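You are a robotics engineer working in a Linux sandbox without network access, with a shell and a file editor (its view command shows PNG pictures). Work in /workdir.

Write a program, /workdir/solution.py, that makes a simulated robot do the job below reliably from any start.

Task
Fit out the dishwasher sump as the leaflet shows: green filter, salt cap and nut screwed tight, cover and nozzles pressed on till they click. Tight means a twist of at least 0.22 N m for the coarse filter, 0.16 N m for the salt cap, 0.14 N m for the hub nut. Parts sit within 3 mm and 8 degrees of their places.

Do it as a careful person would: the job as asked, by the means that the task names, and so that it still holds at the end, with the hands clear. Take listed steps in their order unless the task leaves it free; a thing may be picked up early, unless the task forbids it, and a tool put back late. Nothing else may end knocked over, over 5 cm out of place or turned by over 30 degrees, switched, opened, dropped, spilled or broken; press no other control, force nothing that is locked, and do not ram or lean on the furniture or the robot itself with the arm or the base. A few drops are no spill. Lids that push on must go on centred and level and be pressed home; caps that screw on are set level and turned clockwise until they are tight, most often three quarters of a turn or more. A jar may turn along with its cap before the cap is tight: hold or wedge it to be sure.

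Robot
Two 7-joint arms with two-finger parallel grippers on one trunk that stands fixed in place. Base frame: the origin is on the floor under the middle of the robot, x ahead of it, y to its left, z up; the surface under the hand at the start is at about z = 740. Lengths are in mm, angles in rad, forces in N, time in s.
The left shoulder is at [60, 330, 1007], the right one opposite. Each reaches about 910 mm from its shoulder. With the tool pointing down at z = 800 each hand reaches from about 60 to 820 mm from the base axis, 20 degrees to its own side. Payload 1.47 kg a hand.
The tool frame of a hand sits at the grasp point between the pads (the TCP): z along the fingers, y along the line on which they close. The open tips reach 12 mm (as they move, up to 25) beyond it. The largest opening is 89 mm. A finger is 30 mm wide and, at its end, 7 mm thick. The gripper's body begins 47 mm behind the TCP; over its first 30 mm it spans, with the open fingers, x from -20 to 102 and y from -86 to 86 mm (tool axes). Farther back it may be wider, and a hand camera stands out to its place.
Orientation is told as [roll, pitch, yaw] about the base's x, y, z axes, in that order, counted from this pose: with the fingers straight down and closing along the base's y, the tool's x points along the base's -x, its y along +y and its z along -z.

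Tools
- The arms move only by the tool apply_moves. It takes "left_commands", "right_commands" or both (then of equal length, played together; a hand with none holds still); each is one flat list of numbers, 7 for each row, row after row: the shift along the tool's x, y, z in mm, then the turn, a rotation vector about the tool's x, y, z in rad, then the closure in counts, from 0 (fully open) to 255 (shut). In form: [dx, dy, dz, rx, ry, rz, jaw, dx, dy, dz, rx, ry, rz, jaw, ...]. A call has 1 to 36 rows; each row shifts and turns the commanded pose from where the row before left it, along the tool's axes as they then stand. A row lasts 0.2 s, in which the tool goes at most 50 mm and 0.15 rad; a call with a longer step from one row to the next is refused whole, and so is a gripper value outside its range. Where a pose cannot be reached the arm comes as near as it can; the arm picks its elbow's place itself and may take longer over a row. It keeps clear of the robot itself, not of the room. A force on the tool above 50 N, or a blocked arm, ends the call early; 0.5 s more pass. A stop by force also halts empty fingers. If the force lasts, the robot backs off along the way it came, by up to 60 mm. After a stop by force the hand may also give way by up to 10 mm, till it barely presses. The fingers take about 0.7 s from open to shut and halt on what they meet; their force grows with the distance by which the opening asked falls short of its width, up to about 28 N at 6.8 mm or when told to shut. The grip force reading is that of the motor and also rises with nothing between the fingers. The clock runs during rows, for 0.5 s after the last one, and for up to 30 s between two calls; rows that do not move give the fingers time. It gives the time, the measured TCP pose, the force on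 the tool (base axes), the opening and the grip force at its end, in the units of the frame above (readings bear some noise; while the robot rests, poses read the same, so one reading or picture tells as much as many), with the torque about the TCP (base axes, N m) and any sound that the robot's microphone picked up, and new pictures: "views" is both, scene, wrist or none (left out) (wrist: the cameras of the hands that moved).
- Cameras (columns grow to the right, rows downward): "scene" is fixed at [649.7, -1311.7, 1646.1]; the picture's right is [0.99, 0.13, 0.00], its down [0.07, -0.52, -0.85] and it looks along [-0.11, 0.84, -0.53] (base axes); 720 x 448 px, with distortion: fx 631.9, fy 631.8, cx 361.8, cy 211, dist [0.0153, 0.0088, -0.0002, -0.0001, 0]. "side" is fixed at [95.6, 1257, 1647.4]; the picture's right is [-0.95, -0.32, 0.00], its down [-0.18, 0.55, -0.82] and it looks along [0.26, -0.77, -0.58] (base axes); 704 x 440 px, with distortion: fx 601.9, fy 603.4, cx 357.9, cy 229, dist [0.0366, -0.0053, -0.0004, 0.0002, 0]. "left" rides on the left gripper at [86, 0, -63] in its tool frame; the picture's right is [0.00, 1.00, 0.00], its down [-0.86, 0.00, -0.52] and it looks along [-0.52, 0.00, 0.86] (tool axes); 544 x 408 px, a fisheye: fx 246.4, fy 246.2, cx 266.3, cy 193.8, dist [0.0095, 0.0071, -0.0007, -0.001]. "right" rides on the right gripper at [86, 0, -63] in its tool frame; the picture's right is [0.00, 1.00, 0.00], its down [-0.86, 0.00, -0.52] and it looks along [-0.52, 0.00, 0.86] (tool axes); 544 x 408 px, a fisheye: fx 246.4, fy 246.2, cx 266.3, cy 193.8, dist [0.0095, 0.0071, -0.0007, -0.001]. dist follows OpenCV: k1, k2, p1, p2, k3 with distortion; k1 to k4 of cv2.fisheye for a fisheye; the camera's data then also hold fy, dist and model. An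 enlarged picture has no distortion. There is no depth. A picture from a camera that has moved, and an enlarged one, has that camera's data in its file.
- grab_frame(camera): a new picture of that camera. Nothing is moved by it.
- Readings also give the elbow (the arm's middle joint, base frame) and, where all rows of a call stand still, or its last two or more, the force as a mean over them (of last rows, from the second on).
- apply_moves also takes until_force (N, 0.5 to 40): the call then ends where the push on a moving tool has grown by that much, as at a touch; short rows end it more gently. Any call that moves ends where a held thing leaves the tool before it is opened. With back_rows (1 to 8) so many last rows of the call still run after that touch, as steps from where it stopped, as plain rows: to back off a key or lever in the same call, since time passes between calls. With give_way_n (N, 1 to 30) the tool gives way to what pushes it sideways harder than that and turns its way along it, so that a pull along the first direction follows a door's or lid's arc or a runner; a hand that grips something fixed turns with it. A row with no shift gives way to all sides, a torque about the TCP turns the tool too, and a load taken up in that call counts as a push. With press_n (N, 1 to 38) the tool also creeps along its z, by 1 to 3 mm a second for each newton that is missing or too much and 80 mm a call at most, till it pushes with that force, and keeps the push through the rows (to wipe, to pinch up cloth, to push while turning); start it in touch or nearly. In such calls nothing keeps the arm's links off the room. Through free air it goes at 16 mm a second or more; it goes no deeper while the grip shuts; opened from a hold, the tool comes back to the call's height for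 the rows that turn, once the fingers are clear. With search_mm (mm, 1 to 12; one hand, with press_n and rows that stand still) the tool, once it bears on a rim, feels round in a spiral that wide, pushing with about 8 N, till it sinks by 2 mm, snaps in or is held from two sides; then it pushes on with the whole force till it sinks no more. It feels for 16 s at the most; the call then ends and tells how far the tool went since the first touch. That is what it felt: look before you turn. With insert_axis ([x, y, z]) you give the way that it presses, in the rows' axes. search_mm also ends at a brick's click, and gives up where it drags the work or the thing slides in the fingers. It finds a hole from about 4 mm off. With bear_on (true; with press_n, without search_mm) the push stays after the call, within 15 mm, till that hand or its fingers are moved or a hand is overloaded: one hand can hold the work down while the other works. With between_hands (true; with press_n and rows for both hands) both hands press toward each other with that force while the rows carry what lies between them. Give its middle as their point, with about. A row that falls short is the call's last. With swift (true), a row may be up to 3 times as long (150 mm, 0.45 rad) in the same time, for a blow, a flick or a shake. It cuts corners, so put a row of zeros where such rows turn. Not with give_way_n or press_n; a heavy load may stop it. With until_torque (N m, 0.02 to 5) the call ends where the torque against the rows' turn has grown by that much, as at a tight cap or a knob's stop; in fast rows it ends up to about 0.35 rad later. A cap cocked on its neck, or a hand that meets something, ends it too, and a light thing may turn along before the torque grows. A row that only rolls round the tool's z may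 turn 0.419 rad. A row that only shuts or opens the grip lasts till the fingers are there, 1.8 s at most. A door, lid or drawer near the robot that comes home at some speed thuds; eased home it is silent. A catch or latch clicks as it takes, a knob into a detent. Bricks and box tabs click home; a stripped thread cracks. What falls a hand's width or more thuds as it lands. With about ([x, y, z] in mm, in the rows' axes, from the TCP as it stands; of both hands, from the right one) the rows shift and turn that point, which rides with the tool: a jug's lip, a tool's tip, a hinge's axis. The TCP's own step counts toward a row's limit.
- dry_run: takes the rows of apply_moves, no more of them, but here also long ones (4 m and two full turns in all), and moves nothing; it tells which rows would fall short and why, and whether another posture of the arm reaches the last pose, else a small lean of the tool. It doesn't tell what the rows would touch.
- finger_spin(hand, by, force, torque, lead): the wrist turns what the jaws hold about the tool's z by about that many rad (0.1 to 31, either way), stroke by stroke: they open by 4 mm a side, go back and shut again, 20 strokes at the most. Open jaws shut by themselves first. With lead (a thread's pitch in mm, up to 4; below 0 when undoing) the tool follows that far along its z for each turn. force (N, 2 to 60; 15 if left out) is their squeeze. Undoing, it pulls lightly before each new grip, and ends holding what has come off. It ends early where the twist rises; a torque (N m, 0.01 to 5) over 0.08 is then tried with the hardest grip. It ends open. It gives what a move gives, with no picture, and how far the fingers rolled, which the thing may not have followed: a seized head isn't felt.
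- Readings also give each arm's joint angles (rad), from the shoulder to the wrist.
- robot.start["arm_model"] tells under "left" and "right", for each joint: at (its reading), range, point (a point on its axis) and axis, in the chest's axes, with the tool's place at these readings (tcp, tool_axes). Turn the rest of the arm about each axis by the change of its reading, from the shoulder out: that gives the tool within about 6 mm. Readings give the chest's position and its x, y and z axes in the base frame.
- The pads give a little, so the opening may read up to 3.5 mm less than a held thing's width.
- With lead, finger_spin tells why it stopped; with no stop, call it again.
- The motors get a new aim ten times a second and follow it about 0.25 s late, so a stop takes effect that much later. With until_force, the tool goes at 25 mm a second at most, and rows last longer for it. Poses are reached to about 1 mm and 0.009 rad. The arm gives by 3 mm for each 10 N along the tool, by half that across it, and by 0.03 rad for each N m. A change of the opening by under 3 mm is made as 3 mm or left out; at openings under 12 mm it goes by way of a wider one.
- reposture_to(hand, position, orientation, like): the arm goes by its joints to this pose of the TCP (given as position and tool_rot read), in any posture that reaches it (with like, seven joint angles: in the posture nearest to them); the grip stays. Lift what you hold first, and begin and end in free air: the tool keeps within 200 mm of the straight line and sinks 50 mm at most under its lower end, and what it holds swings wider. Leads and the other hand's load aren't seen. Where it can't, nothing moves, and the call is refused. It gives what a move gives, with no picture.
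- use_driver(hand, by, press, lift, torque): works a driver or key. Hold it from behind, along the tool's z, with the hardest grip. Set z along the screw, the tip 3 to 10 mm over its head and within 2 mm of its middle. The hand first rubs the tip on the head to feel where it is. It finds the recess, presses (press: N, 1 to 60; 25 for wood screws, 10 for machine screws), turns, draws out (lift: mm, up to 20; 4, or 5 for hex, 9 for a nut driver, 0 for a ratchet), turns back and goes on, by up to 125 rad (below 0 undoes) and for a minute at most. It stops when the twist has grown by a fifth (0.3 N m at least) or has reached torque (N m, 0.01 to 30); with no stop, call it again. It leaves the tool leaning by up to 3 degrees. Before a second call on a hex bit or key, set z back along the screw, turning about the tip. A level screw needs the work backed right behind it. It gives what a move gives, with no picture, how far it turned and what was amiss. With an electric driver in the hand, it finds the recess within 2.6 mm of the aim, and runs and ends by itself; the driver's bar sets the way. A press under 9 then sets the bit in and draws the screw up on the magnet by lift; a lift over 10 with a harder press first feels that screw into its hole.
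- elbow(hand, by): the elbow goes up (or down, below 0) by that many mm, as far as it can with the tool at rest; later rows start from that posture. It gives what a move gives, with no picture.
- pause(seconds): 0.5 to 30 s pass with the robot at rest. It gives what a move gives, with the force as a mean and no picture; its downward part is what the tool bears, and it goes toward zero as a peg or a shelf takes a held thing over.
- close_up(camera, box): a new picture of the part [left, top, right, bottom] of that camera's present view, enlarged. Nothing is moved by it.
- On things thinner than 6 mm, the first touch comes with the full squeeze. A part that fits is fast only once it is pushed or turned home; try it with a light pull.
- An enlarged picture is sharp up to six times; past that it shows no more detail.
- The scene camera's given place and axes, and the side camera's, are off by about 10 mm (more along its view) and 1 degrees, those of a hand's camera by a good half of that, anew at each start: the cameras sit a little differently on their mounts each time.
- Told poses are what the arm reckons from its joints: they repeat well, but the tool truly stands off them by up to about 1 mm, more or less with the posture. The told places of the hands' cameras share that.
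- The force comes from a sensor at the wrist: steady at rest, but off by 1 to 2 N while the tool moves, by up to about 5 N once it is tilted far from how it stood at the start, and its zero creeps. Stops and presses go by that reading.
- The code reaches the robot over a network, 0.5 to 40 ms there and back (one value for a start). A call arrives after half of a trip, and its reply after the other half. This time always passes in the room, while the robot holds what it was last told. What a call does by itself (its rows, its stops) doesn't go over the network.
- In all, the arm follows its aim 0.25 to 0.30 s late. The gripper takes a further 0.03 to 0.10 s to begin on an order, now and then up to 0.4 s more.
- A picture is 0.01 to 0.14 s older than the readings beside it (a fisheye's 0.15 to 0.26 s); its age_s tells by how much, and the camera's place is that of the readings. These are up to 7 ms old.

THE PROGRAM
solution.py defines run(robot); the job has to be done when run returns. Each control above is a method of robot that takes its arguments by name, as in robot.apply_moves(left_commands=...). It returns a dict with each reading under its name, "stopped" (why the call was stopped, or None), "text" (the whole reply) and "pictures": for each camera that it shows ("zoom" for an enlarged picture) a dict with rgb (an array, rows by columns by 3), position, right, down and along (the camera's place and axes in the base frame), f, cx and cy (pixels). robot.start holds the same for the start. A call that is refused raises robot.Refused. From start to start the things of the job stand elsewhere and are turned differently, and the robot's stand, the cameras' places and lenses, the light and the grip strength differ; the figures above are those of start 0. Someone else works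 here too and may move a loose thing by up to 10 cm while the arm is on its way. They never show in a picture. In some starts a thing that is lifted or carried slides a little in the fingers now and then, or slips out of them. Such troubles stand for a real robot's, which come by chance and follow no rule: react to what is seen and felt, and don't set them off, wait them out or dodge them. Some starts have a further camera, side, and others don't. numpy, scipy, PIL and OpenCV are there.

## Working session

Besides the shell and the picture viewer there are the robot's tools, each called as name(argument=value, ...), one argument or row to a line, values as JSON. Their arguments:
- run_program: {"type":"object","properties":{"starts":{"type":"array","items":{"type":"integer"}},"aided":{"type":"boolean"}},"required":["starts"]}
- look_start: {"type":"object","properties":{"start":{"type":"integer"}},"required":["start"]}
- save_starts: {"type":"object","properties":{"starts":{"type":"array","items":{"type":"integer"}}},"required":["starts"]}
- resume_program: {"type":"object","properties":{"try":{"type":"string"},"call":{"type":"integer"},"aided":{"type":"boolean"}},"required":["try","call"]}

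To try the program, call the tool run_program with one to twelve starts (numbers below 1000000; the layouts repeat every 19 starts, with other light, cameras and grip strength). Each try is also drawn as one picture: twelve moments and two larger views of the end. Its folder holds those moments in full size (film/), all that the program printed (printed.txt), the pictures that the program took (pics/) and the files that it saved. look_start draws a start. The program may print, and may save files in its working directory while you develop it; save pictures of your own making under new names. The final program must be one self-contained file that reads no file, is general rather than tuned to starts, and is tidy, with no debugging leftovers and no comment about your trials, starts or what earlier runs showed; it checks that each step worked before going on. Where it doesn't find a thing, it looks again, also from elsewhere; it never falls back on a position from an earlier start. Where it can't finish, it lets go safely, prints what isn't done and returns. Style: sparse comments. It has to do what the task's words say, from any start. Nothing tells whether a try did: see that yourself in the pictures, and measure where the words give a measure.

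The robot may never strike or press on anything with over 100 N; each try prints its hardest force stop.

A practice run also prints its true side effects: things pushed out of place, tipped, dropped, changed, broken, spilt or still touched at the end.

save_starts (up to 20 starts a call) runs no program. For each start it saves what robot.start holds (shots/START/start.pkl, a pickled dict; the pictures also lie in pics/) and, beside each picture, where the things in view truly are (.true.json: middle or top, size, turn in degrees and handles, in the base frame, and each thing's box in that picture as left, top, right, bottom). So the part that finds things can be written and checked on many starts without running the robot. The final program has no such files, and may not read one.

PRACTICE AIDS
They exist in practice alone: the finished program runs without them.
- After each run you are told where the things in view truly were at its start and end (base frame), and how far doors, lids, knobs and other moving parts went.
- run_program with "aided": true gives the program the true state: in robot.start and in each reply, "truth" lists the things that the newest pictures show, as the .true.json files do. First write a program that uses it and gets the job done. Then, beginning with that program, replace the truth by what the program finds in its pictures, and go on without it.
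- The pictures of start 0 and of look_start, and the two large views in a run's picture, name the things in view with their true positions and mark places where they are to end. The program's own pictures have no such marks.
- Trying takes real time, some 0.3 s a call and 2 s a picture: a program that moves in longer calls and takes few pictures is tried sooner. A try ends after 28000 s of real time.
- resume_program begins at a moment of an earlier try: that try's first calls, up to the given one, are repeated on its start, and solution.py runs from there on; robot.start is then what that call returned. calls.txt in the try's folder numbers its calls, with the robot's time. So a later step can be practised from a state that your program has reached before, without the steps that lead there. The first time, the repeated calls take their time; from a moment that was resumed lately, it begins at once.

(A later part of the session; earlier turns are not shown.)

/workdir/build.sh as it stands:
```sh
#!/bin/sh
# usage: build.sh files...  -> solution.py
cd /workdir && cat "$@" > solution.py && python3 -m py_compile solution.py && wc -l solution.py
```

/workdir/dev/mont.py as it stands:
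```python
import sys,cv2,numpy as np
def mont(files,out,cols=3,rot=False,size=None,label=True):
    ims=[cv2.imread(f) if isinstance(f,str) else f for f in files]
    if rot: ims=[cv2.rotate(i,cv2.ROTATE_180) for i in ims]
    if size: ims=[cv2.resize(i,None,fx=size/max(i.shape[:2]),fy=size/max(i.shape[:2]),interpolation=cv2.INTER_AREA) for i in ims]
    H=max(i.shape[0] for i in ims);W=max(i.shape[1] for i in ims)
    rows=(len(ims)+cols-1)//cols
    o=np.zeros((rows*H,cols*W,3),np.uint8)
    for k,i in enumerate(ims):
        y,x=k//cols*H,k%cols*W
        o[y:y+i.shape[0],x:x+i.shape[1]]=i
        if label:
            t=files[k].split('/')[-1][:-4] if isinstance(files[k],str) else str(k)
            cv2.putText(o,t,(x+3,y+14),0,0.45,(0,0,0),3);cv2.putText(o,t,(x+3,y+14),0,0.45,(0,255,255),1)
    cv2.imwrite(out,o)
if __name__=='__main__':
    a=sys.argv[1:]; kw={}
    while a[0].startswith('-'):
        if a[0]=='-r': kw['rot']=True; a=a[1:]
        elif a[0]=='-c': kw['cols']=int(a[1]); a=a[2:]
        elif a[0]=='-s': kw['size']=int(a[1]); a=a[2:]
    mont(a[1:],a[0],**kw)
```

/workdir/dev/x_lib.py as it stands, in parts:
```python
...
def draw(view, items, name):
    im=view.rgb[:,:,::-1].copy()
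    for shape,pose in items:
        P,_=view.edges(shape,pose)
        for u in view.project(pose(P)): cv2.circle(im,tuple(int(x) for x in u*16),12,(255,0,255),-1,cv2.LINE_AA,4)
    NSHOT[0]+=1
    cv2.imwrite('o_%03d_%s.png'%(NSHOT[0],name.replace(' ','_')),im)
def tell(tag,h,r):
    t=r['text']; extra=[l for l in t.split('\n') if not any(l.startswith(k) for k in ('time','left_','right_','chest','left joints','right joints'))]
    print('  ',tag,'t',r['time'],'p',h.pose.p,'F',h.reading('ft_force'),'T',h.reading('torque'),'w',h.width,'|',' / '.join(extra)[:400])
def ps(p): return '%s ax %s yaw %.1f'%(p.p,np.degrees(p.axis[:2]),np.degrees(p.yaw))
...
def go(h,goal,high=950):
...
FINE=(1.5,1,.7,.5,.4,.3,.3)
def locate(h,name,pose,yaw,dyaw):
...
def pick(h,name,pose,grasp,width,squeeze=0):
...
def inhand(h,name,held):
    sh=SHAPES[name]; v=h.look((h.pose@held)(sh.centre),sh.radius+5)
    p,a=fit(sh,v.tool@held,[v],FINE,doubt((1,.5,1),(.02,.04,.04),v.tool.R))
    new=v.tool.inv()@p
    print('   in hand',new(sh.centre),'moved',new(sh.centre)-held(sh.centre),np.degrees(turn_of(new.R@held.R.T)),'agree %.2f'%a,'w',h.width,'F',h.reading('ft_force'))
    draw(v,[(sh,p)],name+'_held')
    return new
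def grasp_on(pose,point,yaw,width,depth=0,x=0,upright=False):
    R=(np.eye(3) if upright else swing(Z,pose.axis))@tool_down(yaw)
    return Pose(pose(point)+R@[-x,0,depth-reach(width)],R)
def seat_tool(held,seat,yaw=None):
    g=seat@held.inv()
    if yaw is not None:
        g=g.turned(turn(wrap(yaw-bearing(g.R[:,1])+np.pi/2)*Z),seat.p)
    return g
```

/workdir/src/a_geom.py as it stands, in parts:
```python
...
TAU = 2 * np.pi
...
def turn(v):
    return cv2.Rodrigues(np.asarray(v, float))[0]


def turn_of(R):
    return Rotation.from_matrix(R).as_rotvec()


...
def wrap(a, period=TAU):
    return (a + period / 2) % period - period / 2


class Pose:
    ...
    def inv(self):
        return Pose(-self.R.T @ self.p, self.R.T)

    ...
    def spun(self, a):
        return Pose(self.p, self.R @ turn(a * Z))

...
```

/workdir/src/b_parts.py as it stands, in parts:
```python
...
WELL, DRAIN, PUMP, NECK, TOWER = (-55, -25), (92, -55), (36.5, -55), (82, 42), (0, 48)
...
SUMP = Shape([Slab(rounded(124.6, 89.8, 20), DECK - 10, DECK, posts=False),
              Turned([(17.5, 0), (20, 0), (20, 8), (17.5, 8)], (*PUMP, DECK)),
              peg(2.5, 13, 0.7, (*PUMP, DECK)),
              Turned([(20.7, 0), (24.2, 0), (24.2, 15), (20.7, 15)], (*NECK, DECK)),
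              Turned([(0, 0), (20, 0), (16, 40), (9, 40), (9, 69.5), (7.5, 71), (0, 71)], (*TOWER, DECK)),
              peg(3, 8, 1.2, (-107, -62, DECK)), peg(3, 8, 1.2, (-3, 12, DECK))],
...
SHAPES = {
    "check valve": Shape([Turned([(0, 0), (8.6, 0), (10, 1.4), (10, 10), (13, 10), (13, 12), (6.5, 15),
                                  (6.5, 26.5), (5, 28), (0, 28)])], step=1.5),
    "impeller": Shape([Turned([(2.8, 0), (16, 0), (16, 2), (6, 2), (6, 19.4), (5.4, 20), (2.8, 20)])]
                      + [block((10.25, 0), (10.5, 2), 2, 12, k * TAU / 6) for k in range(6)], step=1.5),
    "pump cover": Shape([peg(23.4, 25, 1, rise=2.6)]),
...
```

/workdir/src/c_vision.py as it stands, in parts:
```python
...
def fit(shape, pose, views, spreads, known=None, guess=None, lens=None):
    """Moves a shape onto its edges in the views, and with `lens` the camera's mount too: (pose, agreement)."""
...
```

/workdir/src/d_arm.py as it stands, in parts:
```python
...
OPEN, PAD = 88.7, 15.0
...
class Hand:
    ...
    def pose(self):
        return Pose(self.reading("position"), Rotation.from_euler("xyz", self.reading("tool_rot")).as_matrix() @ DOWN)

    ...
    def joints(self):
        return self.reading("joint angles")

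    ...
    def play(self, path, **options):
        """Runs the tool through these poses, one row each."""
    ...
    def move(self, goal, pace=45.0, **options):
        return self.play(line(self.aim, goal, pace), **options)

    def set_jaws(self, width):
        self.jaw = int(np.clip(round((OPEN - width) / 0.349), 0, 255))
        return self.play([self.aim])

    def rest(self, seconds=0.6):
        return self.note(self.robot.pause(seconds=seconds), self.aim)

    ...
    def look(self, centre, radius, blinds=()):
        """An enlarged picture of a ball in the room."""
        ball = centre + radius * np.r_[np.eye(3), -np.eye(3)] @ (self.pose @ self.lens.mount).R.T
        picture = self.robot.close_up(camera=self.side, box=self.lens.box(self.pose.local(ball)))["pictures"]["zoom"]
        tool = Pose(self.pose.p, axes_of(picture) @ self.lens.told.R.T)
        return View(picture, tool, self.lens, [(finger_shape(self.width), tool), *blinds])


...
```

run_program(
  starts=[0],
)

```text
start 0: the program ran to its end; ended at 246 s after 141 calls; force stops 0; side effects: none; picture: runs/009_start0/film.png
truly, at the start (base frame, mm): dishwasher sump middle [515.0, 110.0, 805.0], turned -90.0 degrees; pump impeller middle [676.0, 383.0, 758.0], turned 147.0 degrees; check valve middle [649.0, 221.0, 754.0], turned 51.0 degrees; sieve plate middle [626.0, 493.0, 764.0], turned -82.0 degrees; fine filter middle [508.0, 548.0, 778.0], turned -13.0 degrees; bearing ring middle [524.0, -235.0, 757.0], turned -94.0 degrees; spare spray arm middle [539.0, -348.0, 756.0], turned 16.0 degrees; pump cover middle [529.0, 288.0, 757.0], turned 19.0 degrees; coarse filter middle [499.0, 429.0, 778.0], turned -89.0 degrees; salt cap middle [351.0, 430.0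, 756.0], turned 144.0 degrees; hub nut middle [650.0, -142.0, 756.0], turned -112.0 degrees; orange nozzle middle [352.0, -96.0, 749.0], turned 29.0 degrees; teal nozzle middle [444.0, -60.0, 749.0], turned 103.0 degrees; teal nozzle middle [526.0, -45.0, 749.0], turned -3.0 degrees; teal nozzle middle [498.0, -159.0, 757.0], turned -150.0 degrees; teal nozzle middle [378.0, -37.0, 749.0], turned 153.0 degrees
truly, at the end (base frame, mm): dishwasher sump middle [515.0, 110.0, 805.0], turned -90.0 degrees; pump impeller middle [472.0, 74.0, 810.0], turned 147.0 degrees; check valve middle [473.0, 18.0, 804.0], turned 51.0 degrees; sieve plate middle [626.0, 493.0, 764.0], turned -82.0 degrees; fine filter middle [508.0, 548.0, 778.0], turned -13.0 degrees; bearing ring middle [524.0, -235.0, 757.0], turned -94.0 degrees; spare spray arm middle [539.0, -348.0, 756.0], turned 16.0 degrees; pump cover middle [472.0, 74.0, 813.0], turned 18.0 degrees; coarse filter middle [499.0, 429.0, 778.0], turned -89.0 degrees; salt cap middle [569.0, 28.0, 810.0], turned -61.0 degrees; hub nut middle [650.0, -142.0, 756.0], turned -112.0 degrees; orange nozzle middle [352.0, -96.0, 749.0], turned 29.0 degrees; teal nozzle middle [444.0, -60.0, 749.0], turned 103.0 degrees; teal nozzle middle [526.0, -45.0, 749.0], turned -3.0 degrees; teal nozzle middle [498.0, -159.0, 757.0], turned -150.0 degrees; teal nozzle middle [378.0, -37.0, 749.0], turned 153.0 degrees
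  0.02] [-0.13  0.24 -0.7 ] agree 0.62 w 47.3 F [-0.1  0.3 -0.2]
   down t 113.2 p [472.3  73.7 839.4] F [-0.3  0.7 -0.1] T [-0.03 -0.01  0.  ] w 46.8 | stopped in row 6 (left hand): the force on the tool changed by as much as was asked; the commanded pose now lies on the row's line, as far along as the tool got
    off [-0.17 -0.34  6.68]
   press t 114.8 p [471.8  73.4 825.2] F [-10.8   4.9  18.1] T [0.19 0.36 0.09] w 46.8 | heard: snap
    off [-0.67 -0.64 -7.52]
   seated [ 35.92 -55.64  60.44] ax [ 4.91 -1.03] yaw 91.4 0.53
salt cap at [352.74 430.23 746.37] ax [-13.45  -0.45] yaw 12.5 agree 0.78
   closed t 135.4 p [346.5 429.9 773.2] F [-0.1  0.2 -0.1] T [-0.03  0.    0.  ] w 56.4 | 
   in hand [-0.08  0.29 18.09] moved [-0.08  0.1  -0.46] [0.23 0.1  0.48] agree 0.84 w 56.4 F [-0.2  0.  -0.3]
   in hand [ 0.03  0.28 18.01] moved [ 0.11 -0.01 -0.08] [ 0.02 -0.12 -0.19] agree 0.84 w 56.4 F [-0.2  0.2 -0.1]
   down t 147.6 p [570.4  28.1 838.7] F [-0.4  0.3  0. ] T [-0.01  0.01 -0.01] w 55.9 | stopped in row 6 (left hand): the force on the tool changed by as much as was asked; the commanded pose now lies on the row's line, as far along as the tool got
    off [ 0.31 -0.13 13.09]
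   press t 149.1 p [570.4  27.9 835. ] F [-0.4  0.1 -0.2] T [ 0.    0.03 -0.01] w 55.9 | 
    off [ 0.31 -0.33  9.39]
   spin t 162.4 p [570.1  28.1 833.8] F [ 0.2  0.4 -0.3] T [-0.05  0.03  0.  ] w 70.0 | fingers rolled: 1.501 / strokes: 2
[ 0.01 -0.13  8.19] [ 0.35  0.57  0.22  1.66 -0.16  0.94 -2.65]
   spin t 175.9 p [569.8  27.9 833.3] F [-0.3 -0.1  0. ] T [ 0.01 -0.04 -0.02] w 71.2 | fingers rolled: 1.501 / strokes: 2
[-0.29 -0.33  7.69] [ 0.13  0.62  0.5   1.64 -0.36  0.98 -2.98]
   spin t 195.8 p [569.6  28.  833.2] F [-0.2  0.1 -0.1] T [-0.02 -0.03 -0.01] w 70.7 | fingers rolled: 1.501 / strokes: 2
[-0.49 -0.23  7.59] [ 0.18  0.61  0.43  1.65 -0.31  0.97 -2.42]
   spin t 209.1 p [569.8  27.8 832.7] F [0.  0.1 0.1] T [-0.02  0.    0.  ] w 70.7 | fingers rolled: 1.501 / strokes: 2
[-0.29 -0.43  7.09] [ 0.11  0.63  0.53  1.65 -0.39  0.98 -2.83]
   spin t 229.0 p [570.5  28.  832.2] F [-0.1  0.1 -0.2] T [-0.02 -0.02 -0.01] w 70.7 | fingers rolled: 1.501 / strokes: 2
[ 0.41 -0.23  6.59] [ 0.17  0.61  0.45  1.65 -0.34  0.96 -2.27]
   spin t 242.3 p [570.   27.8 831.4] F [-0.2  0.4  0.3] T [-0.07 -0.01  0.  ] w 70.7 | fingers rolled: 1.501 / strokes: 2
[-0.09 -0.43  5.79] [ 0.09  0.64  0.55  1.66 -0.41  0.98 -2.68]
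   seated [82.02 42.04 62.03] ax [-0.33 -0.15] yaw 13.9 0.81
```

```bash
cd /workdir; head -36 runs/009_start0/printed.txt | cut -c1-230; ls runs/009_start0; ./py dev/mont.py -r -c 5 -s 330 /tmp/m.png runs/009_start0/o_*.png
```

```text
left sump [527.96 111.02 738.95] ax [-0.04 -0.26] yaw -90.0 agree 0.56 mount [ 1.03 -1.81 -0.77] [0.56 0.09 0.31]
     [ 0.06  0.05 -0.35] [-0.09  0.04 -0.03] 0.56
     [-0.1  -0.37  0.33] [-0.09 -0.08 -0.09] 0.63
     [-0.24 -0.24 -0.01] [-0.02  0.2  -0.01] 0.59
     [-0.05  0.13 -0.12] [ 0.05 -0.09  0.05] 0.58
     [ 0.39 -0.01  0.26] [-0.   -0.03 -0.02] 0.6
     [-0.27  0.05 -0.01] [-0.09  0.04 -0.03] 0.58
check valve at [649.13 221.73 738.2 ] ax [-0.03 -0.04] yaw 0.0 agree 0.76
   closed t 36.2 p [649.4 221.6 779.5] F [ 0.3 -0.1  2.1] T [ 0.01  0.   -0.02] w 12.4 | 
   in hand [-0.47  0.19 27.13] moved [-0.45 -0.12 -0.18] [ 1.07 -0.05  0.13] agree 0.72 w 12.4 F [0.2 0.4 0.1]
   in hand [-0.22  0.22 26.91] moved [ 0.25  0.04 -0.22] [-0.36  0.24 -0.05] agree 0.69 w 12.4 F [0. 0. 0.]
   down t 47.6 p [474.1  17.8 837.6] F [-0.1  0.2  0.3] T [-0.04  0.    0.  ] w 12.4 | stopped in row 5 (left hand): the force on the tool changed by as much as was asked; the commanded pose now lies on the row's line, as far alon
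    off [ 0.63 -0.54  8.2 ]
   press t 49.2 p [473.8  18.2 829.4] F [-5.1  4.1 12.3] T [0.01 0.07 0.02] w 12.4 | 
    off [ 0.33 -0.14  0.  ]
   seated [ 92.3  -54.88  50.47] ax [-0.3   0.05] yaw 88.0 0.83
impeller at [675.58 384.4  746.49] ax [0.04 0.03] yaw 147.4 agree 0.69
   closed t 70.3 p [675.6 384.5 784.7] F [ 0.  -0.1  0.4] T [-0.03 -0.03  0.  ] w 11.6 | 
   in hand [ 0.17  0.32 27.88] moved [ 0.08  0.27 -0.33] [-0.41 -0.95  0.61] agree 0.69 w 11.6 F [-0.3  0.1 -0.5]
   in hand [-0.15  0.16 28.11] moved [-0.32 -0.16  0.23] [ 0.28 -0.03  1.04] agree 0.72 w 11.6 F [-0.1  0.5 -0.6]
   down t 81.7 p [472.9  75.1 848.2] F [-0.1  0.7  0.5] T [ 0.    0.01 -0.01] w 11.6 | stopped in row 6 (left hand): the force on the tool changed by as much as was asked; the commanded pose now lies on the row's line, as far alon
    off [-0.01  0.41 11.35]
   press t 83.2 p [473.   74.8 839.7] F [-0.8  2.8  0.9] T [ 0.04  0.04 -0.01] w 11.6 | 
    off [0.09 0.11 2.85]
   seated [ 36.05 -55.29  60.42] ax [-0.11 -0.1 ] yaw -122.7 0.73
pump cover at [529.22 291.2  743.58] ax [  0.3 -12.5] yaw 0.1 agree 0.75
   closed t 102.0 p [529.  284.  777.2] F [ 0.   0.1 -0.3] T [-0.01  0.01 -0.01] w 47.3 | 
   in hand [-0.55  0.37 21.45] moved [-0.72  0.81 -0.44] [-1.69 -0.45 -0.52] agree 0.67 w 47.3 F [-0.2  0.1  0.1]
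   in hand [-0.47  0.28 21.47] moved [ 0.09 -0.09  0.02] [-0.13  0.24 -0.7 ] agree 0.62 w 47.3 F [-0.1  0.3 -0.2]
   down t 113.2 p [472.3  73.7 839.4] F [-0.3  0.7 -0.1] T [-0.03 -0.01  0.  ] w 46.8 | stopped in row 6 (left hand): the force on the tool changed by as much as was asked; the commanded pose now lies on the row's line, as far alo
    off [-0.17 -0.34  6.68]
   press t 114.8 p [471.8  73.4 825.2] F [-10.8   4.9  18.1] T [0.19 0.36 0.09] w 46.8 | heard: snap
    off [-0.67 -0.64 -7.52]
   seated [ 35.92 -55.64  60.44] ax [ 4.91 -1.03] yaw 91.4 0.53
salt cap at [352.74 430.23 746.37] ax [-13.45  -0.45] yaw 12.5 agree 0.78
   closed t 135.4 p [346.5 429.9 773.2] F [-0.1  0.2 -0.1] T [-0.03  0.    0.  ] w 56.4 | 
cal_left.pkl
calls.txt
film
film.png
o_001_sump.png
o_002_check_valve.png
o_003_check_valve_held.png
o_004_check_valve_held.png
o_005_check_valve_seated.png
o_006_impeller.png
o_007_impeller_held.png
o_008_impeller_held.png
o_009_impeller_seated.png
o_010_pump_cover.png
o_011_pump_cover_held.png
o_012_pump_cover_held.png
o_013_pump_cover_seated.png
o_014_salt_cap.png
o_015_salt_cap_held.png
o_016_salt_cap_held.png
o_017_salt_cap_seated.png
pics
printed.txt
solution.py
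```

View /tmp/m.png

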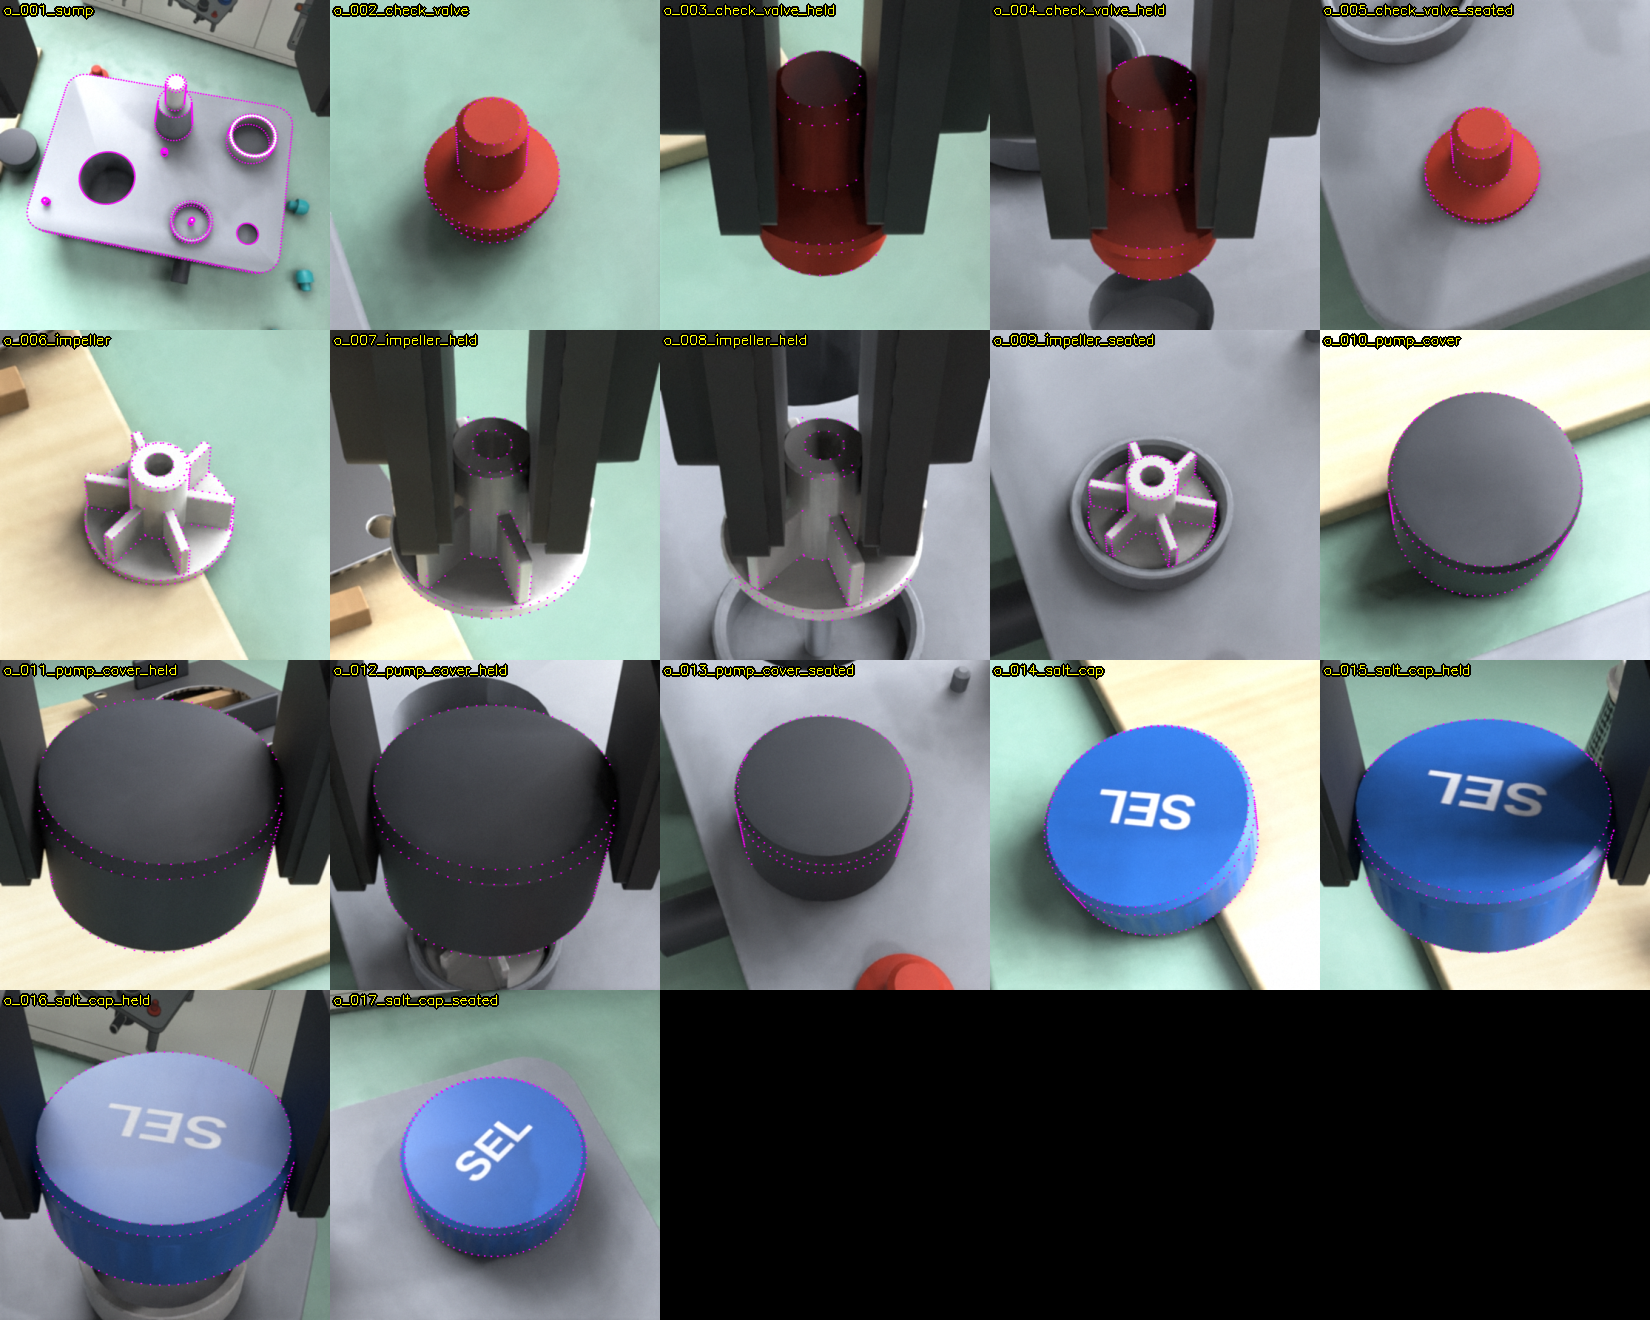

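```bash
cd /workdir && tail -22 runs/009_start0/calls.txt | cut -c1-170
```

```text
120 136.5 s apply_moves
121 137.7 s pause
122 137.7 s close_up
123 138.9 s apply_moves
124 141.9 s reposture_to
125 143.6 s apply_moves
126 144.8 s pause
127 144.8 s close_up
128 145.8 s apply_moves
129 147.6 s apply_moves
130 149.1 s apply_moves
131 162.4 s finger_spin
132 175.9 s finger_spin
133 195.8 s finger_spin
134 209.1 s finger_spin
135 229.0 s finger_spin
136 242.3 s finger_spin
137 243.1 s apply_moves
138 244.0 s apply_moves
139 245.0 s apply_moves
140 246.1 s pause
141 246.1 s close_up
```

```bash
cd /workdir && cat > dev/x2.py <<'E'

def setup(robot):
    rd=pickle.load(open('/workdir/shots/0/start.pkl','rb')); st=dict(rd); rd.update(robot.start); robot.start=st
    cur=dict(rd); rd.update(st)
    L,R=Hand(robot,'left',rd),Hand(robot,'right',rd); rd.update(cur); L.aim=L.pose; R.aim=R.pose
    return L,R
def spin(h,a,step=0.15,**kw):
    n=int(np.ceil(abs(a)/step)); return h.play([h.aim.spun(a*k/n) for k in range(1,n+1)],**kw)
def run(robot):
    L,R=setup(robot); L.jaw=255
    print(L.pose.p,L.joints)
    z=L.aim.p[2]
    r=L.play([L.aim]*8,press_n=8); tell('press',L,r)
    for s in range(4):
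        L.set_jaws(70); r=spin(L,-4,0.4); tell('back',L,r); r=L.set_jaws(0); tell('shut',L,r)
        for k in range(4):
            r=spin(L,1.0,press_n=6,until_torque=0.35); tell('turn',L,r); print(L.joints[6])
            if r['stopped']: return
E
./build.sh src/a_geom.py src/b_parts.py src/c_vision.py src/d_arm.py dev/x_lib.py dev/x2.py
```

```text
652 solution.py
```

resume_program(
  try="009_start0",
  call=130,
)

```text
start 0: the program ran to its end; ended at 173 s after 12 calls; force stops 0; side effects: sump body is still touched; sump salt is still touched; picture: runs/010_start0/film.png
truly, at the start (base frame, mm): dishwasher sump middle [515.0, 110.0, 805.0], turned -90.0 degrees; pump impeller middle [676.0, 383.0, 758.0], turned 147.0 degrees; check valve middle [649.0, 221.0, 754.0], turned 51.0 degrees; sieve plate middle [626.0, 493.0, 764.0], turned -82.0 degrees; fine filter middle [508.0, 548.0, 778.0], turned -13.0 degrees; bearing ring middle [524.0, -235.0, 757.0], turned -94.0 degrees; spare spray arm middle [539.0, -348.0, 756.0], turned 16.0 degrees; pump cover middle [529.0, 288.0, 757.0], turned 19.0 degrees; coarse filter middle [499.0, 429.0, 778.0], turned -89.0 degrees; salt cap middle [351.0, 430.0, 756.0], turned 144.0 degrees; hub nut middle [650.0, -142.0, 756.0], turned -112.0 degrees; orange nozzle middle [352.0, -96.0, 749.0], turned 29.0 degrees; teal nozzle middle [444.0, -60.0, 749.0], turned 103.0 degrees; teal nozzle middle [526.0, -45.0, 749.0], turned -3.0 degrees; teal nozzle middle [498.0, -159.0, 757.0], turned -150.0 degrees; teal nozzle middle [378.0, -37.0, 749.0], turned 153.0 degrees
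truly, at the end (base frame, mm): dishwasher sump middle [515.0, 110.0, 805.0], turned -90.0 degrees; pump impeller middle [472.0, 74.0, 810.0], turned 147.0 degrees; check valve middle [473.0, 18.0, 804.0], turned 51.0 degrees; sieve plate middle [626.0, 493.0, 764.0], turned -82.0 degrees; fine filter middle [508.0, 548.0, 778.0], turned -13.0 degrees; bearing ring middle [524.0, -235.0, 757.0], turned -94.0 degrees; spare spray arm middle [539.0, -348.0, 756.0], turned 16.0 degrees; pump cover middle [472.0, 74.0, 813.0], turned 18.0 degrees; coarse filter middle [499.0, 429.0, 778.0], turned -89.0 degrees; salt cap middle [569.0, 28.0, 812.0], turned -173.0 degrees; hub nut middle [650.0, -142.0, 756.0], turned -112.0 degrees; orange nozzle middle [352.0, -96.0, 749.0], turned 29.0 degrees; teal nozzle middle [444.0, -60.0, 749.0], turned 103.0 degrees; teal nozzle middle [526.0, -45.0, 749.0], turned -3.0 degrees; teal nozzle middle [498.0, -159.0, 757.0], turned -150.0 degrees; teal nozzle middle [378.0, -37.0, 749.0], turned 153.0 degrees
[570.4  28.2 834.7] [ 0.53  0.56  0.01  1.66 -0.02  0.93 -2.29]
   press t 151.3 p [569.9  28.4 832.4] F [-5.5  2.4  7.2] T [ 0.    0.1  -0.01] w 55.9 | 
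   back t 155.2 p [570.6  28.5 828.3] F [-0.3  0.3  0. ] T [-0.05 -0.01 -0.02] w 70.4 | 
   shut t 156.9 p [570.2  28.9 828.3] F [-1.5  2.5  0.4] T [-0.08 -0.03 -0.04] w 56.8 | 
   turn t 158.8 p [570.3  28.6 827.8] F [-3.5  2.2  6. ] T [0.03 0.09 0.02] w 56.8 | 
0.485
   turn t 160.8 p [570.2  28.  827.1] F [-3.1  2.4  5.6] T [0.07 0.08 0.02] w 56.8 | 
-0.421
   turn t 162.8 p [569.8  27.7 826.2] F [-4.5  2.7  5.1] T [0.02 0.08 0.04] w 56.8 | 
-1.328
   turn t 164.7 p [569.5  28.1 825.5] F [-6.7  4.3  6.7] T [-0.26 -0.04  0.03] w 56.8 | 
-2.241
   back t 169.7 p [570.5  28.1 822.4] F [0.1 0.2 0.3] T [-0.03  0.02 -0.01] w 69.5 | 
   shut t 171.1 p [569.9  28.3 821.6] F [0.4 0.2 0.5] T [ 0.01  0.04 -0.01] w 56.8 | 
   turn t 173.3 p [569.9  28.4 821.2] F [ 0.3  0.3 -0.1] T [-0.03  0.03 -0.09] w 56.8 | stopped in row 6 (left hand): the torque grew by the amount asked; the commanded pose is now the measured one
0.827
```

```bash
cd /workdir && python3 - <<'E'
s=open('dev/x2.py').read()
s=s[:s.index('def run(')]
open('dev/x_res.py','w').write(s+'''
def helix(h,a,step=0.15,lead=3.0,**kw):
    n=int(np.ceil(abs(a)/step)); return h.play([h.aim.spun(a*k/n)+-lead*a*k/n/TAU*Z for k in range(1,n+1)],**kw)
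''')
E
cat > dev/x2.py <<'E'
def run(robot):
    L,R=setup(robot); L.jaw=255
    r=L.move(L.aim+-8*Z,2,until_force=5); tell('down',L,r)
    tot=0
    for s in range(5):
        L.set_jaws(70); r=spin(L,-4,0.4); r=L.set_jaws(0); tell('shut',L,r)
        for k in range(4 if tot<7.9 else 13):
            a=1.0 if tot<7.9 else 0.3
            r=helix(L,a,0.15 if tot<7.9 else 0.05,until_torque=0.3); tot+=a; tell('turn %.1f'%tot,L,r)
            if r['stopped']:
                for j in range(8):
                    r=helix(L,0.04,0.02,0); tell('more',L,r)
                return
E
./build.sh src/a_geom.py src/b_parts.py src/c_vision.py src/d_arm.py dev/x_lib.py dev/x_res.py dev/x2.py
```

```text
658 solution.py
```

resume_program(
  try="009_start0",
  call=130,
)

```text
start 0: the program ran to its end; ended at 199 s after 31 calls; force stops 0; side effects: sump salt is still touched; picture: runs/011_start0/film.png
truly, at the start (base frame, mm): dishwasher sump middle [515.0, 110.0, 805.0], turned -90.0 degrees; pump impeller middle [676.0, 383.0, 758.0], turned 147.0 degrees; check valve middle [649.0, 221.0, 754.0], turned 51.0 degrees; sieve plate middle [626.0, 493.0, 764.0], turned -82.0 degrees; fine filter middle [508.0, 548.0, 778.0], turned -13.0 degrees; bearing ring middle [524.0, -235.0, 757.0], turned -94.0 degrees; spare spray arm middle [539.0, -348.0, 756.0], turned 16.0 degrees; pump cover middle [529.0, 288.0, 757.0], turned 19.0 degrees; coarse filter middle [499.0, 429.0, 778.0], turned -89.0 degrees; salt cap middle [351.0, 430.0, 756.0], turned 144.0 degrees; hub nut middle [650.0, -142.0, 756.0], turned -112.0 degrees; orange nozzle middle [352.0, -96.0, 749.0], turned 29.0 degrees; teal nozzle middle [444.0, -60.0, 749.0], turned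 103.0 degrees; teal nozzle middle [526.0, -45.0, 749.0], turned -3.0 degrees; teal nozzle middle [498.0, -159.0, 757.0], turned -150.0 degrees; teal nozzle middle [378.0, -37.0, 749.0], turned 153.0 degrees
truly, at the end (base frame, mm): dishwasher sump middle [515.0, 110.0, 805.0], turned -90.0 degrees; check valve middle [473.0, 18.0, 804.0], turned 51.0 degrees; sieve plate middle [626.0, 493.0, 764.0], turned -82.0 degrees; fine filter middle [508.0, 548.0, 778.0], turned -13.0 degrees; bearing ring middle [524.0, -235.0, 757.0], turned -94.0 degrees; spare spray arm middle [539.0, -348.0, 756.0], turned 16.0 degrees; pump cover middle [472.0, 74.0, 813.0], turned 18.0 degrees; coarse filter middle [499.0, 429.0, 778.0], turned -89.0 degrees; salt cap middle [569.0, 28.0, 809.0], turned -86.0 degrees; hub nut middle [650.0, -142.0, 756.0], turned -112.0 degrees; orange nozzle middle [352.0, -96.0, 749.0], turned 29.0 degrees; teal nozzle middle [444.0, -60.0, 749.0], turned 103.0 degrees; teal nozzle middle [526.0, -45.0, 749.0], turned -3.0 degrees; teal nozzle middle [498.0, -159.0, 757.0], turned -150.0 degrees; teal nozzle middle [378.0, -37.0, 749.0], turned 153.0 degrees; orange nozzle middle [321.0, 30.0, 749.0], turned -35.0 degrees
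.4 832.5] F [-0.7  0.1  0. ] T [-0.01 -0.04  0.  ] w 55.9 | stopped in row 3 (left hand): the force on the tool changed by as much as was asked; the commanded pose now lies on the row's line, as far along as the tool got
   shut t 156.2 p [570.   28.5 832.2] F [-0.3  0.4 -0.2] T [-0.06 -0.03 -0.01] w 56.8 | 
   turn 1.0 t 158.1 p [569.9  28.4 831.4] F [0.5 0.4 0.1] T [-0.04  0.    0.  ] w 56.8 | 
   turn 2.0 t 160.1 p [570.   28.4 831. ] F [-0.9  0.4 -0.2] T [ 0.07 -0.2  -0.01] w 56.8 | 
   turn 3.0 t 162.0 p [569.8  28.4 830.1] F [-2.5  1.3  0.5] T [ 0.   -0.41 -0.03] w 56.8 | 
   turn 4.0 t 164.0 p [569.9  28.3 829.2] F [-2.   2.3  0.3] T [-0.25 -0.09  0.02] w 56.8 | 
   shut t 169.0 p [570.2  28.8 829. ] F [0.  0.1 0. ] T [-0.02  0.01 -0.01] w 56.8 | 
   turn 5.0 t 170.9 p [570.2  28.4 828.7] F [ 0.3 -0.3 -0.1] T [ 0.   -0.02  0.  ] w 56.8 | 
   turn 6.0 t 172.9 p [570.3  28.  827.9] F [-0.3 -1.8  0.3] T [ 0.05 -0.18 -0.02] w 56.8 | 
   turn 7.0 t 174.9 p [569.8  28.  827.3] F [-0.2 -2.8  0.1] T [-0.11 -0.25  0.  ] w 56.8 | 
   turn 8.0 t 176.8 p [569.6  28.4 826.5] F [-3.  -0.9  0.2] T [-0.36 -0.11  0.  ] w 56.8 | 
   shut t 182.6 p [569.7  27.7 827.1] F [-2.5  0.7  0.2] T [-0.03  0.    0.  ] w 56.8 | 
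   turn 8.3 t 184.4 p [569.4  27.9 826.9] F [-3.3  0.7  0.3] T [-0.02 -0.08  0.03] w 56.8 | 
   turn 8.6 t 186.1 p [569.4  28.2 826.8] F [-3.5  1.2  0.4] T [-0.14 -0.1   0.03] w 56.8 | 
   turn 8.9 t 187.9 p [569.3  28.3 826.5] F [-3.7  2.2  0.9] T [-0.09 -0.01  0.03] w 56.8 | 
   turn 9.2 t 189.7 p [569.2  28.6 826.5] F [-4.   2.   1.2] T [-0.03 -0.03  0.2 ] w 56.8 | 
   turn 9.5 t 191.6 p [570.5  28.3 826.5] F [0.1 0.  0. ] T [ 0.02 -0.03 -0.24] w 56.8 | stopped in row 6 (left hand): the torque grew by the amount asked; the commanded pose is now the measured one
   more t 192.5 p [570.6  28.3 826.5] F [-0.3 -0.5  0.1] T [ 0.02 -0.02  0.48] w 56.8 | 
   more t 193.5 p [570.3  28.4 826.5] F [0.3 0.1 0. ] T [-0.09  0.    0.5 ] w 56.8 | 
   more t 194.4 p [570.3  28.4 826.5] F [-0.2  0.3 -0.2] T [-0.1  -0.04  0.43] w 56.8 | 
   more t 195.4 p [570.3  28.4 826.5] F [0.2 0.  0.3] T [-0.01 -0.01  0.26] w 56.4 | 
   more t 196.3 p [570.4  28.3 826.5] F [ 0.3 -0.1  0. ] T [-0.01 -0.01  0.3 ] w 55.9 | 
   more t 197.3 p [570.5  28.3 826.5] F [-0.3 -0.7 -0.1] T [-0.03  0.01  0.72] w 55.9 | 
   more t 198.3 p [570.2  28.5 826.5] F [-0.9 -1.   0.5] T [0.04 0.   0.86] w 55.9 | 
   more t 199.2 p [570.2  28.4 826.5] F [ 0.  -0.4  0.1] T [-0.03  0.01  0.82] w 56.4 |
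```

```bash
cd /workdir && tail -2 runs/011_start0/calls.txt && cat >> dev/x_res.py <<'E'
def loadcal(h,f):
    a,b,c,d=pickle.load(open(f,'rb')); h.lens.mount=Pose(c,d); return Pose(a,b)
def leave(L,sump,name,width,held):
    p=L.pose@held
    L.set_jaws(min(OPEN,width+12)); L.move(L.aim+70*Z); L.set_jaws(OPEN); L.rest()
    sh=SHAPES[name]; v=L.look(p(sh.centre),sh.radius+20,[(SUMP,sump)])
    p,a=fit(sh,p,[v],FINE); print('   seated',ps(sump.inv()@p),round(a,2)); draw(v,[(sh,p)],name+'_seated')
def put(L,name,held,seat,entry,pyaw=None,press=10):
    goal=seat_tool(held,seat,pyaw)
    go(L,goal+(entry+20)*Z); L.rest()
    held=inhand(L,name,held); goal=seat_tool(held,seat,pyaw)
    L.move(goal+(entry+3)*Z,10)
    r=L.move(goal+-3*Z,3,until_force=8); tell('down',L,r); print('    off',L.pose.p-goal.p)
    if press:
        r=L.play([L.aim]*5,press_n=press); tell('press',L,r); print('    off',L.pose.p-goal.p)
    return goal,held
def screw(L,wide,limit,stroke=np.pi,sense=1):
    tot=0
    for s in range(7):
        L.set_jaws(wide); r=spin(L,-stroke,0.4); r=L.set_jaws(0); tell('shut',L,r)
        for k in range(3):
            j=L.joints[6]; a0=L.pose
            r=helix(L,stroke/3,0.15,until_torque=limit); tot+=turn_of(a0.R.T@L.pose.R)[2]; tell('turn %.1f'%tot,L,r)
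            if r['stopped']:
                for j in range(5):
                    r=helix(L,0.03,0.015,0); tell('more',L,r)
                return
E
cat > dev/x2.py <<'E'
def run(robot):
    L,R=setup(robot); L.jaw=255
    sump=loadcal(L,'/workdir/runs/009_start0/cal_left.pkl')
    L.set_jaws(70); L.move(L.aim+90*Z); L.set_jaws(OPEN)
    def get(name,c,H,yaw0,point,width,yaw):
        pose=locate(L,name,Pose(np.array(c)-H/2*Z,turn(np.radians(yaw0)*Z)),yaw,1.5)
        if name in('sieve plate','coarse filter'): yaw=yaw+wrap(pose.yaw-yaw,np.pi/2)
        return pick(L,name,pose,grasp_on(pose,point,yaw,width),width)
    name='sieve plate'; held=get(name,(626,493,764),18,-82,(-44,0,5),3.4,np.radians(8))
    g,held=put(L,name,held,sump@Pose((*WELL,60)),8,press=5); leave(L,sump,name,4,held)
    name='fine filter'; held=get(name,(508,548,778),60,0,(0,0,52),55,1.4)
    g,held=put(L,name,held,sump@Pose((*WELL,13.8)),48,1.57,press=8); leave(L,sump,name,55,held)
    name='coarse filter'; held=get(name,(499,429,778),60,-89,(0,0,46),8,np.radians(91))
    g,held=put(L,name,held,sump@Pose((*WELL,29.8)),44,0.4,press=0)
    screw(L,60,0.35); print(L.pose.p-g.p); leave(L,sump,name,20,held)
E
./build.sh src/a_geom.py src/b_parts.py src/c_vision.py src/d_arm.py dev/x_lib.py dev/x_res.py dev/x2.py
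```

```text
160 198.3 s apply_moves
161 199.2 s apply_moves
687 solution.py
```

resume_program(
  try="011_start0",
  call=161,
)

```text
start 0: the program ran to its end; ended at 325 s after 99 calls; force stops 0; side effects: none; picture: runs/012_start0/film.png
truly, at the start (base frame, mm): dishwasher sump middle [515.0, 110.0, 805.0], turned -90.0 degrees; pump impeller middle [676.0, 383.0, 758.0], turned 147.0 degrees; check valve middle [649.0, 221.0, 754.0], turned 51.0 degrees; sieve plate middle [626.0, 493.0, 764.0], turned -82.0 degrees; fine filter middle [508.0, 548.0, 778.0], turned -13.0 degrees; bearing ring middle [524.0, -235.0, 757.0], turned -94.0 degrees; spare spray arm middle [539.0, -348.0, 756.0], turned 16.0 degrees; pump cover middle [529.0, 288.0, 757.0], turned 19.0 degrees; coarse filter middle [499.0, 429.0, 778.0], turned -89.0 degrees; salt cap middle [351.0, 430.0, 756.0], turned 144.0 degrees; hub nut middle [650.0, -142.0, 756.0], turned -112.0 degrees; orange nozzle middle [352.0, -96.0, 749.0], turned 29.0 degrees; teal nozzle middle [444.0, -60.0, 749.0], turned 103.0 degrees; teal nozzle middle [526.0, -45.0, 749.0], turned -3.0 degrees; teal nozzle middle [498.0, -159.0, 757.0], turned -150.0 degrees; teal nozzle middle [378.0, -37.0, 749.0], turned 153.0 degrees
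truly, at the end (base frame, mm): dishwasher sump middle [516.0, 110.0, 805.0], turned -90.0 degrees; check valve middle [473.0, 19.0, 804.0], turned 50.0 degrees; sieve plate middle [503.0, 165.0, 809.0], turned -90.0 degrees; fine filter middle [503.0, 165.0, 784.0], turned -2.0 degrees; bearing ring middle [524.0, -235.0, 757.0], turned -94.0 degrees; spare spray arm middle [539.0, -348.0, 756.0], turned 16.0 degrees; pump cover middle [473.0, 74.0, 813.0], turned 17.0 degrees; coarse filter middle [503.0, 165.0, 804.0], turned -79.0 degrees; salt cap middle [569.0, 28.0, 809.0], turned -86.0 degrees; hub nut middle [650.0, -142.0, 756.0], turned -112.0 degrees; orange nozzle middle [352.0, -96.0, 749.0], turned 29.0 degrees; teal nozzle middle [444.0, -60.0, 749.0], turned 103.0 degrees; teal nozzle middle [526.0, -45.0, 749.0], turned -3.0 degrees; teal nozzle middle [498.0, -159.0, 757.0], turned -150.0 degrees; teal nozzle middle [378.0, -37.0, 749.0], turned 153.0 degrees; orange nozzle middle [321.0, 30.0, 749.0], turned -35.0 degrees
.5] F [-0.9 -0.2  2.4] T [-0.03 -0.02  0.  ] w 55.3 | 
   in hand [-0.05  0.62 44.42] moved [-0.52  0.49  0.26] [-0.97 -0.85 -1.32] agree 0.57 w 55.3 F [-0.1  0.1 -0.2]
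   in hand [-0.91  0.82 45.61] moved [-0.86  0.2   1.19] [-0.21  0.37  0.2 ] agree 0.60 w 55.3 F [-0.2 -0.2 -0.2]
   down t 261.9 p [502.3 165.1 827. ] F [-1.2  0.7  2.1] T [ 0.01  0.06 -0.01] w 55.3 | 
    off [-0.79 -0.21 -1.6 ]
   press t 263.5 p [502.6 165.  826.8] F [-2.7  1.4  8.1] T [ 0.03  0.26 -0.04] w 55.3 | 
    off [-0.49 -0.31 -1.8 ]
   seated [-54.71 -25.64  13.36] ax [0.46 0.23] yaw 102.4 0.74
coarse filter at [498.01 430.25 745.27] ax [ 0.57 -0.56] yaw -88.8 agree 0.66
   closed t 283.4 p [499.5 429.2 815.9] F [0.4 0.  0.1] T [-0.01 -0.01  0.  ] w 8.0 | 
   in hand [-1.48  0.58 40.4 ] moved [-0.92 -0.23 -0.24] [-0.78 -1.65  0.1 ] agree 0.68 w 8.0 F [ 0.   0.3 -0.5]
   in hand [-0.39  0.26 38.31] moved [ 1.09 -0.32 -2.09] [0.88 0.69 0.02] agree 0.62 w 8.0 F [ 0.1  0.1 -0.3]
   down t 297.0 p [503.7 165.8 844.7] F [-0.3  0.1  0.6] T [ 0.04 -0.1  -0.01] w 8.0 | stopped in row 17 (left hand): the force on the tool changed by as much as was asked; the commanded pose now lies on the row's line, as far along as the tool got
    off [0.52 0.09 7.41]
   shut t 301.5 p [503.7 166.  845. ] F [0.2 0.3 0.4] T [ 0.03 -0.05  0.  ] w 8.0 | 
   turn 1.0 t 303.4 p [503.9 165.6 844.3] F [ 0.4 -0.1 -0.1] T [0.21 0.06 0.  ] w 8.0 | 
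   turn 2.1 t 305.4 p [503.5 165.5 843.7] F [-0.6 -1.   0.7] T [ 0.44 -0.2  -0.02] w 8.0 | 
   turn 3.1 t 307.4 p [503.3 165.5 843. ] F [-2.3 -0.6  0.8] T [ 0.18 -0.31  0.03] w 8.0 | 
   shut t 312.0 p [503.8 166.4 842.9] F [-1.3  0.6  2.7] T [-0.02  0.01  0.01] w 8.0 | 
   turn 4.2 t 314.0 p [504.  165.5 842.1] F [-0.3 -0.5  2.2] T [0.23 0.08 0.  ] w 8.0 | 
   turn 4.9 t 315.8 p [503.7 165.5 841.6] F [-0.2 -0.2  0.7] T [ 0.15 -0.08  0.12] w 8.0 | stopped in row 7 (left hand): the torque grew by the amount asked; the commanded pose is now the measured one
   more t 316.7 p [503.6 165.5 841.6] F [-0.1 -0.9 -0.2] T [ 0.02 -0.06  0.41] w 8.3 | 
   more t 317.7 p [503.6 165.5 841.6] F [-1.3  0.1  0.8] T [ 0.21 -0.03  0.8 ] w 8.3 | 
   more t 318.6 p [503.6 165.5 841.6] F [ 0.8 -2.1 -0.5] T [-0.03 -0.08  0.77] w 8.8 | 
   more t 319.6 p [503.6 165.5 841.6] F [-0.5 -0.3  0.1] T [0.18 0.03 0.95] w 9.5 | 
   more t 320.6 p [503.6 165.6 841.7] F [ 0.  -2.1 -0.2] T [ 0.02 -0.11  0.83] w 10.4 | 
[ 0.42 -0.11  4.41]
   seated [-56.26 -24.5   31.55] ax [ 0.75 -0.44] yaw 9.7 0.72
```

```bash
cd /workdir; head -14 runs/012_start0/printed.txt | cut -c1-200; tail -1 runs/012_start0/calls.txt; ./py dev/mont.py -r -c 4 -s 400 /tmp/m.png runs/012_start0/o_*.png
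```

```text
NO IK [626.   493.   858.25]
sieve plate at [625.98 494.65 752.81] ax [ 0.06 -0.29] yaw -82.4 agree 0.70
   closed t 216.8 p [620.4 537.8 782.2] F [-0.1  0.3  0. ] T [-0.04 -0.01 -0.01] w 4.1 | 
   in hand [  0.05 -43.72  19.39] moved [-0.14 -0.06 -0.78] [ 0.25 -0.37  0.06] agree 0.61 w 4.1 F [ 0.  -0.1 -0.6]
   in hand [  0.03 -44.02  19.68] moved [-0.02 -0.3   0.29] [-0.41  0.03  0.14] agree 0.65 w 4.1 F [-0.1  0.1 -0.4]
   down t 228.0 p [503.6 209.6 827.3] F [-0.5  0.2  0.5] T [-0.05 -0.06 -0.01] w 4.1 | stopped in row 5 (left hand): the force on the tool changed by as much as was asked; the commanded pose now lies 
    off [ 0.67 -0.12 -0.63]
   press t 229.6 p [503.6 209.4 827.2] F [-4.3  1.2  6.2] T [-0.04 -0.14  0.01] w 4.1 | 
    off [ 0.67 -0.32 -0.73]
   seated [-54.65 -24.3   58.95] ax [-0.17 -0.4 ] yaw -0.0 0.76
fine filter at [507.16 549.47 746.34] ax [ 0.28 -0.37] yaw 0.0 agree 0.58
   closed t 249.2 p [507.6 549.3 820.5] F [-0.9 -0.2  2.4] T [-0.03 -0.02  0.  ] w 55.3 | 
   in hand [-0.05  0.62 44.42] moved [-0.52  0.49  0.26] [-0.97 -0.85 -1.32] agree 0.57 w 55.3 F [-0.1  0.1 -0.2]
   in hand [-0.91  0.82 45.61] moved [-0.86  0.2   1.19] [-0.21  0.37  0.2 ] agree 0.60 w 55.3 F [-0.2 -0.2 -0.2]
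260 324.8 s close_up
```

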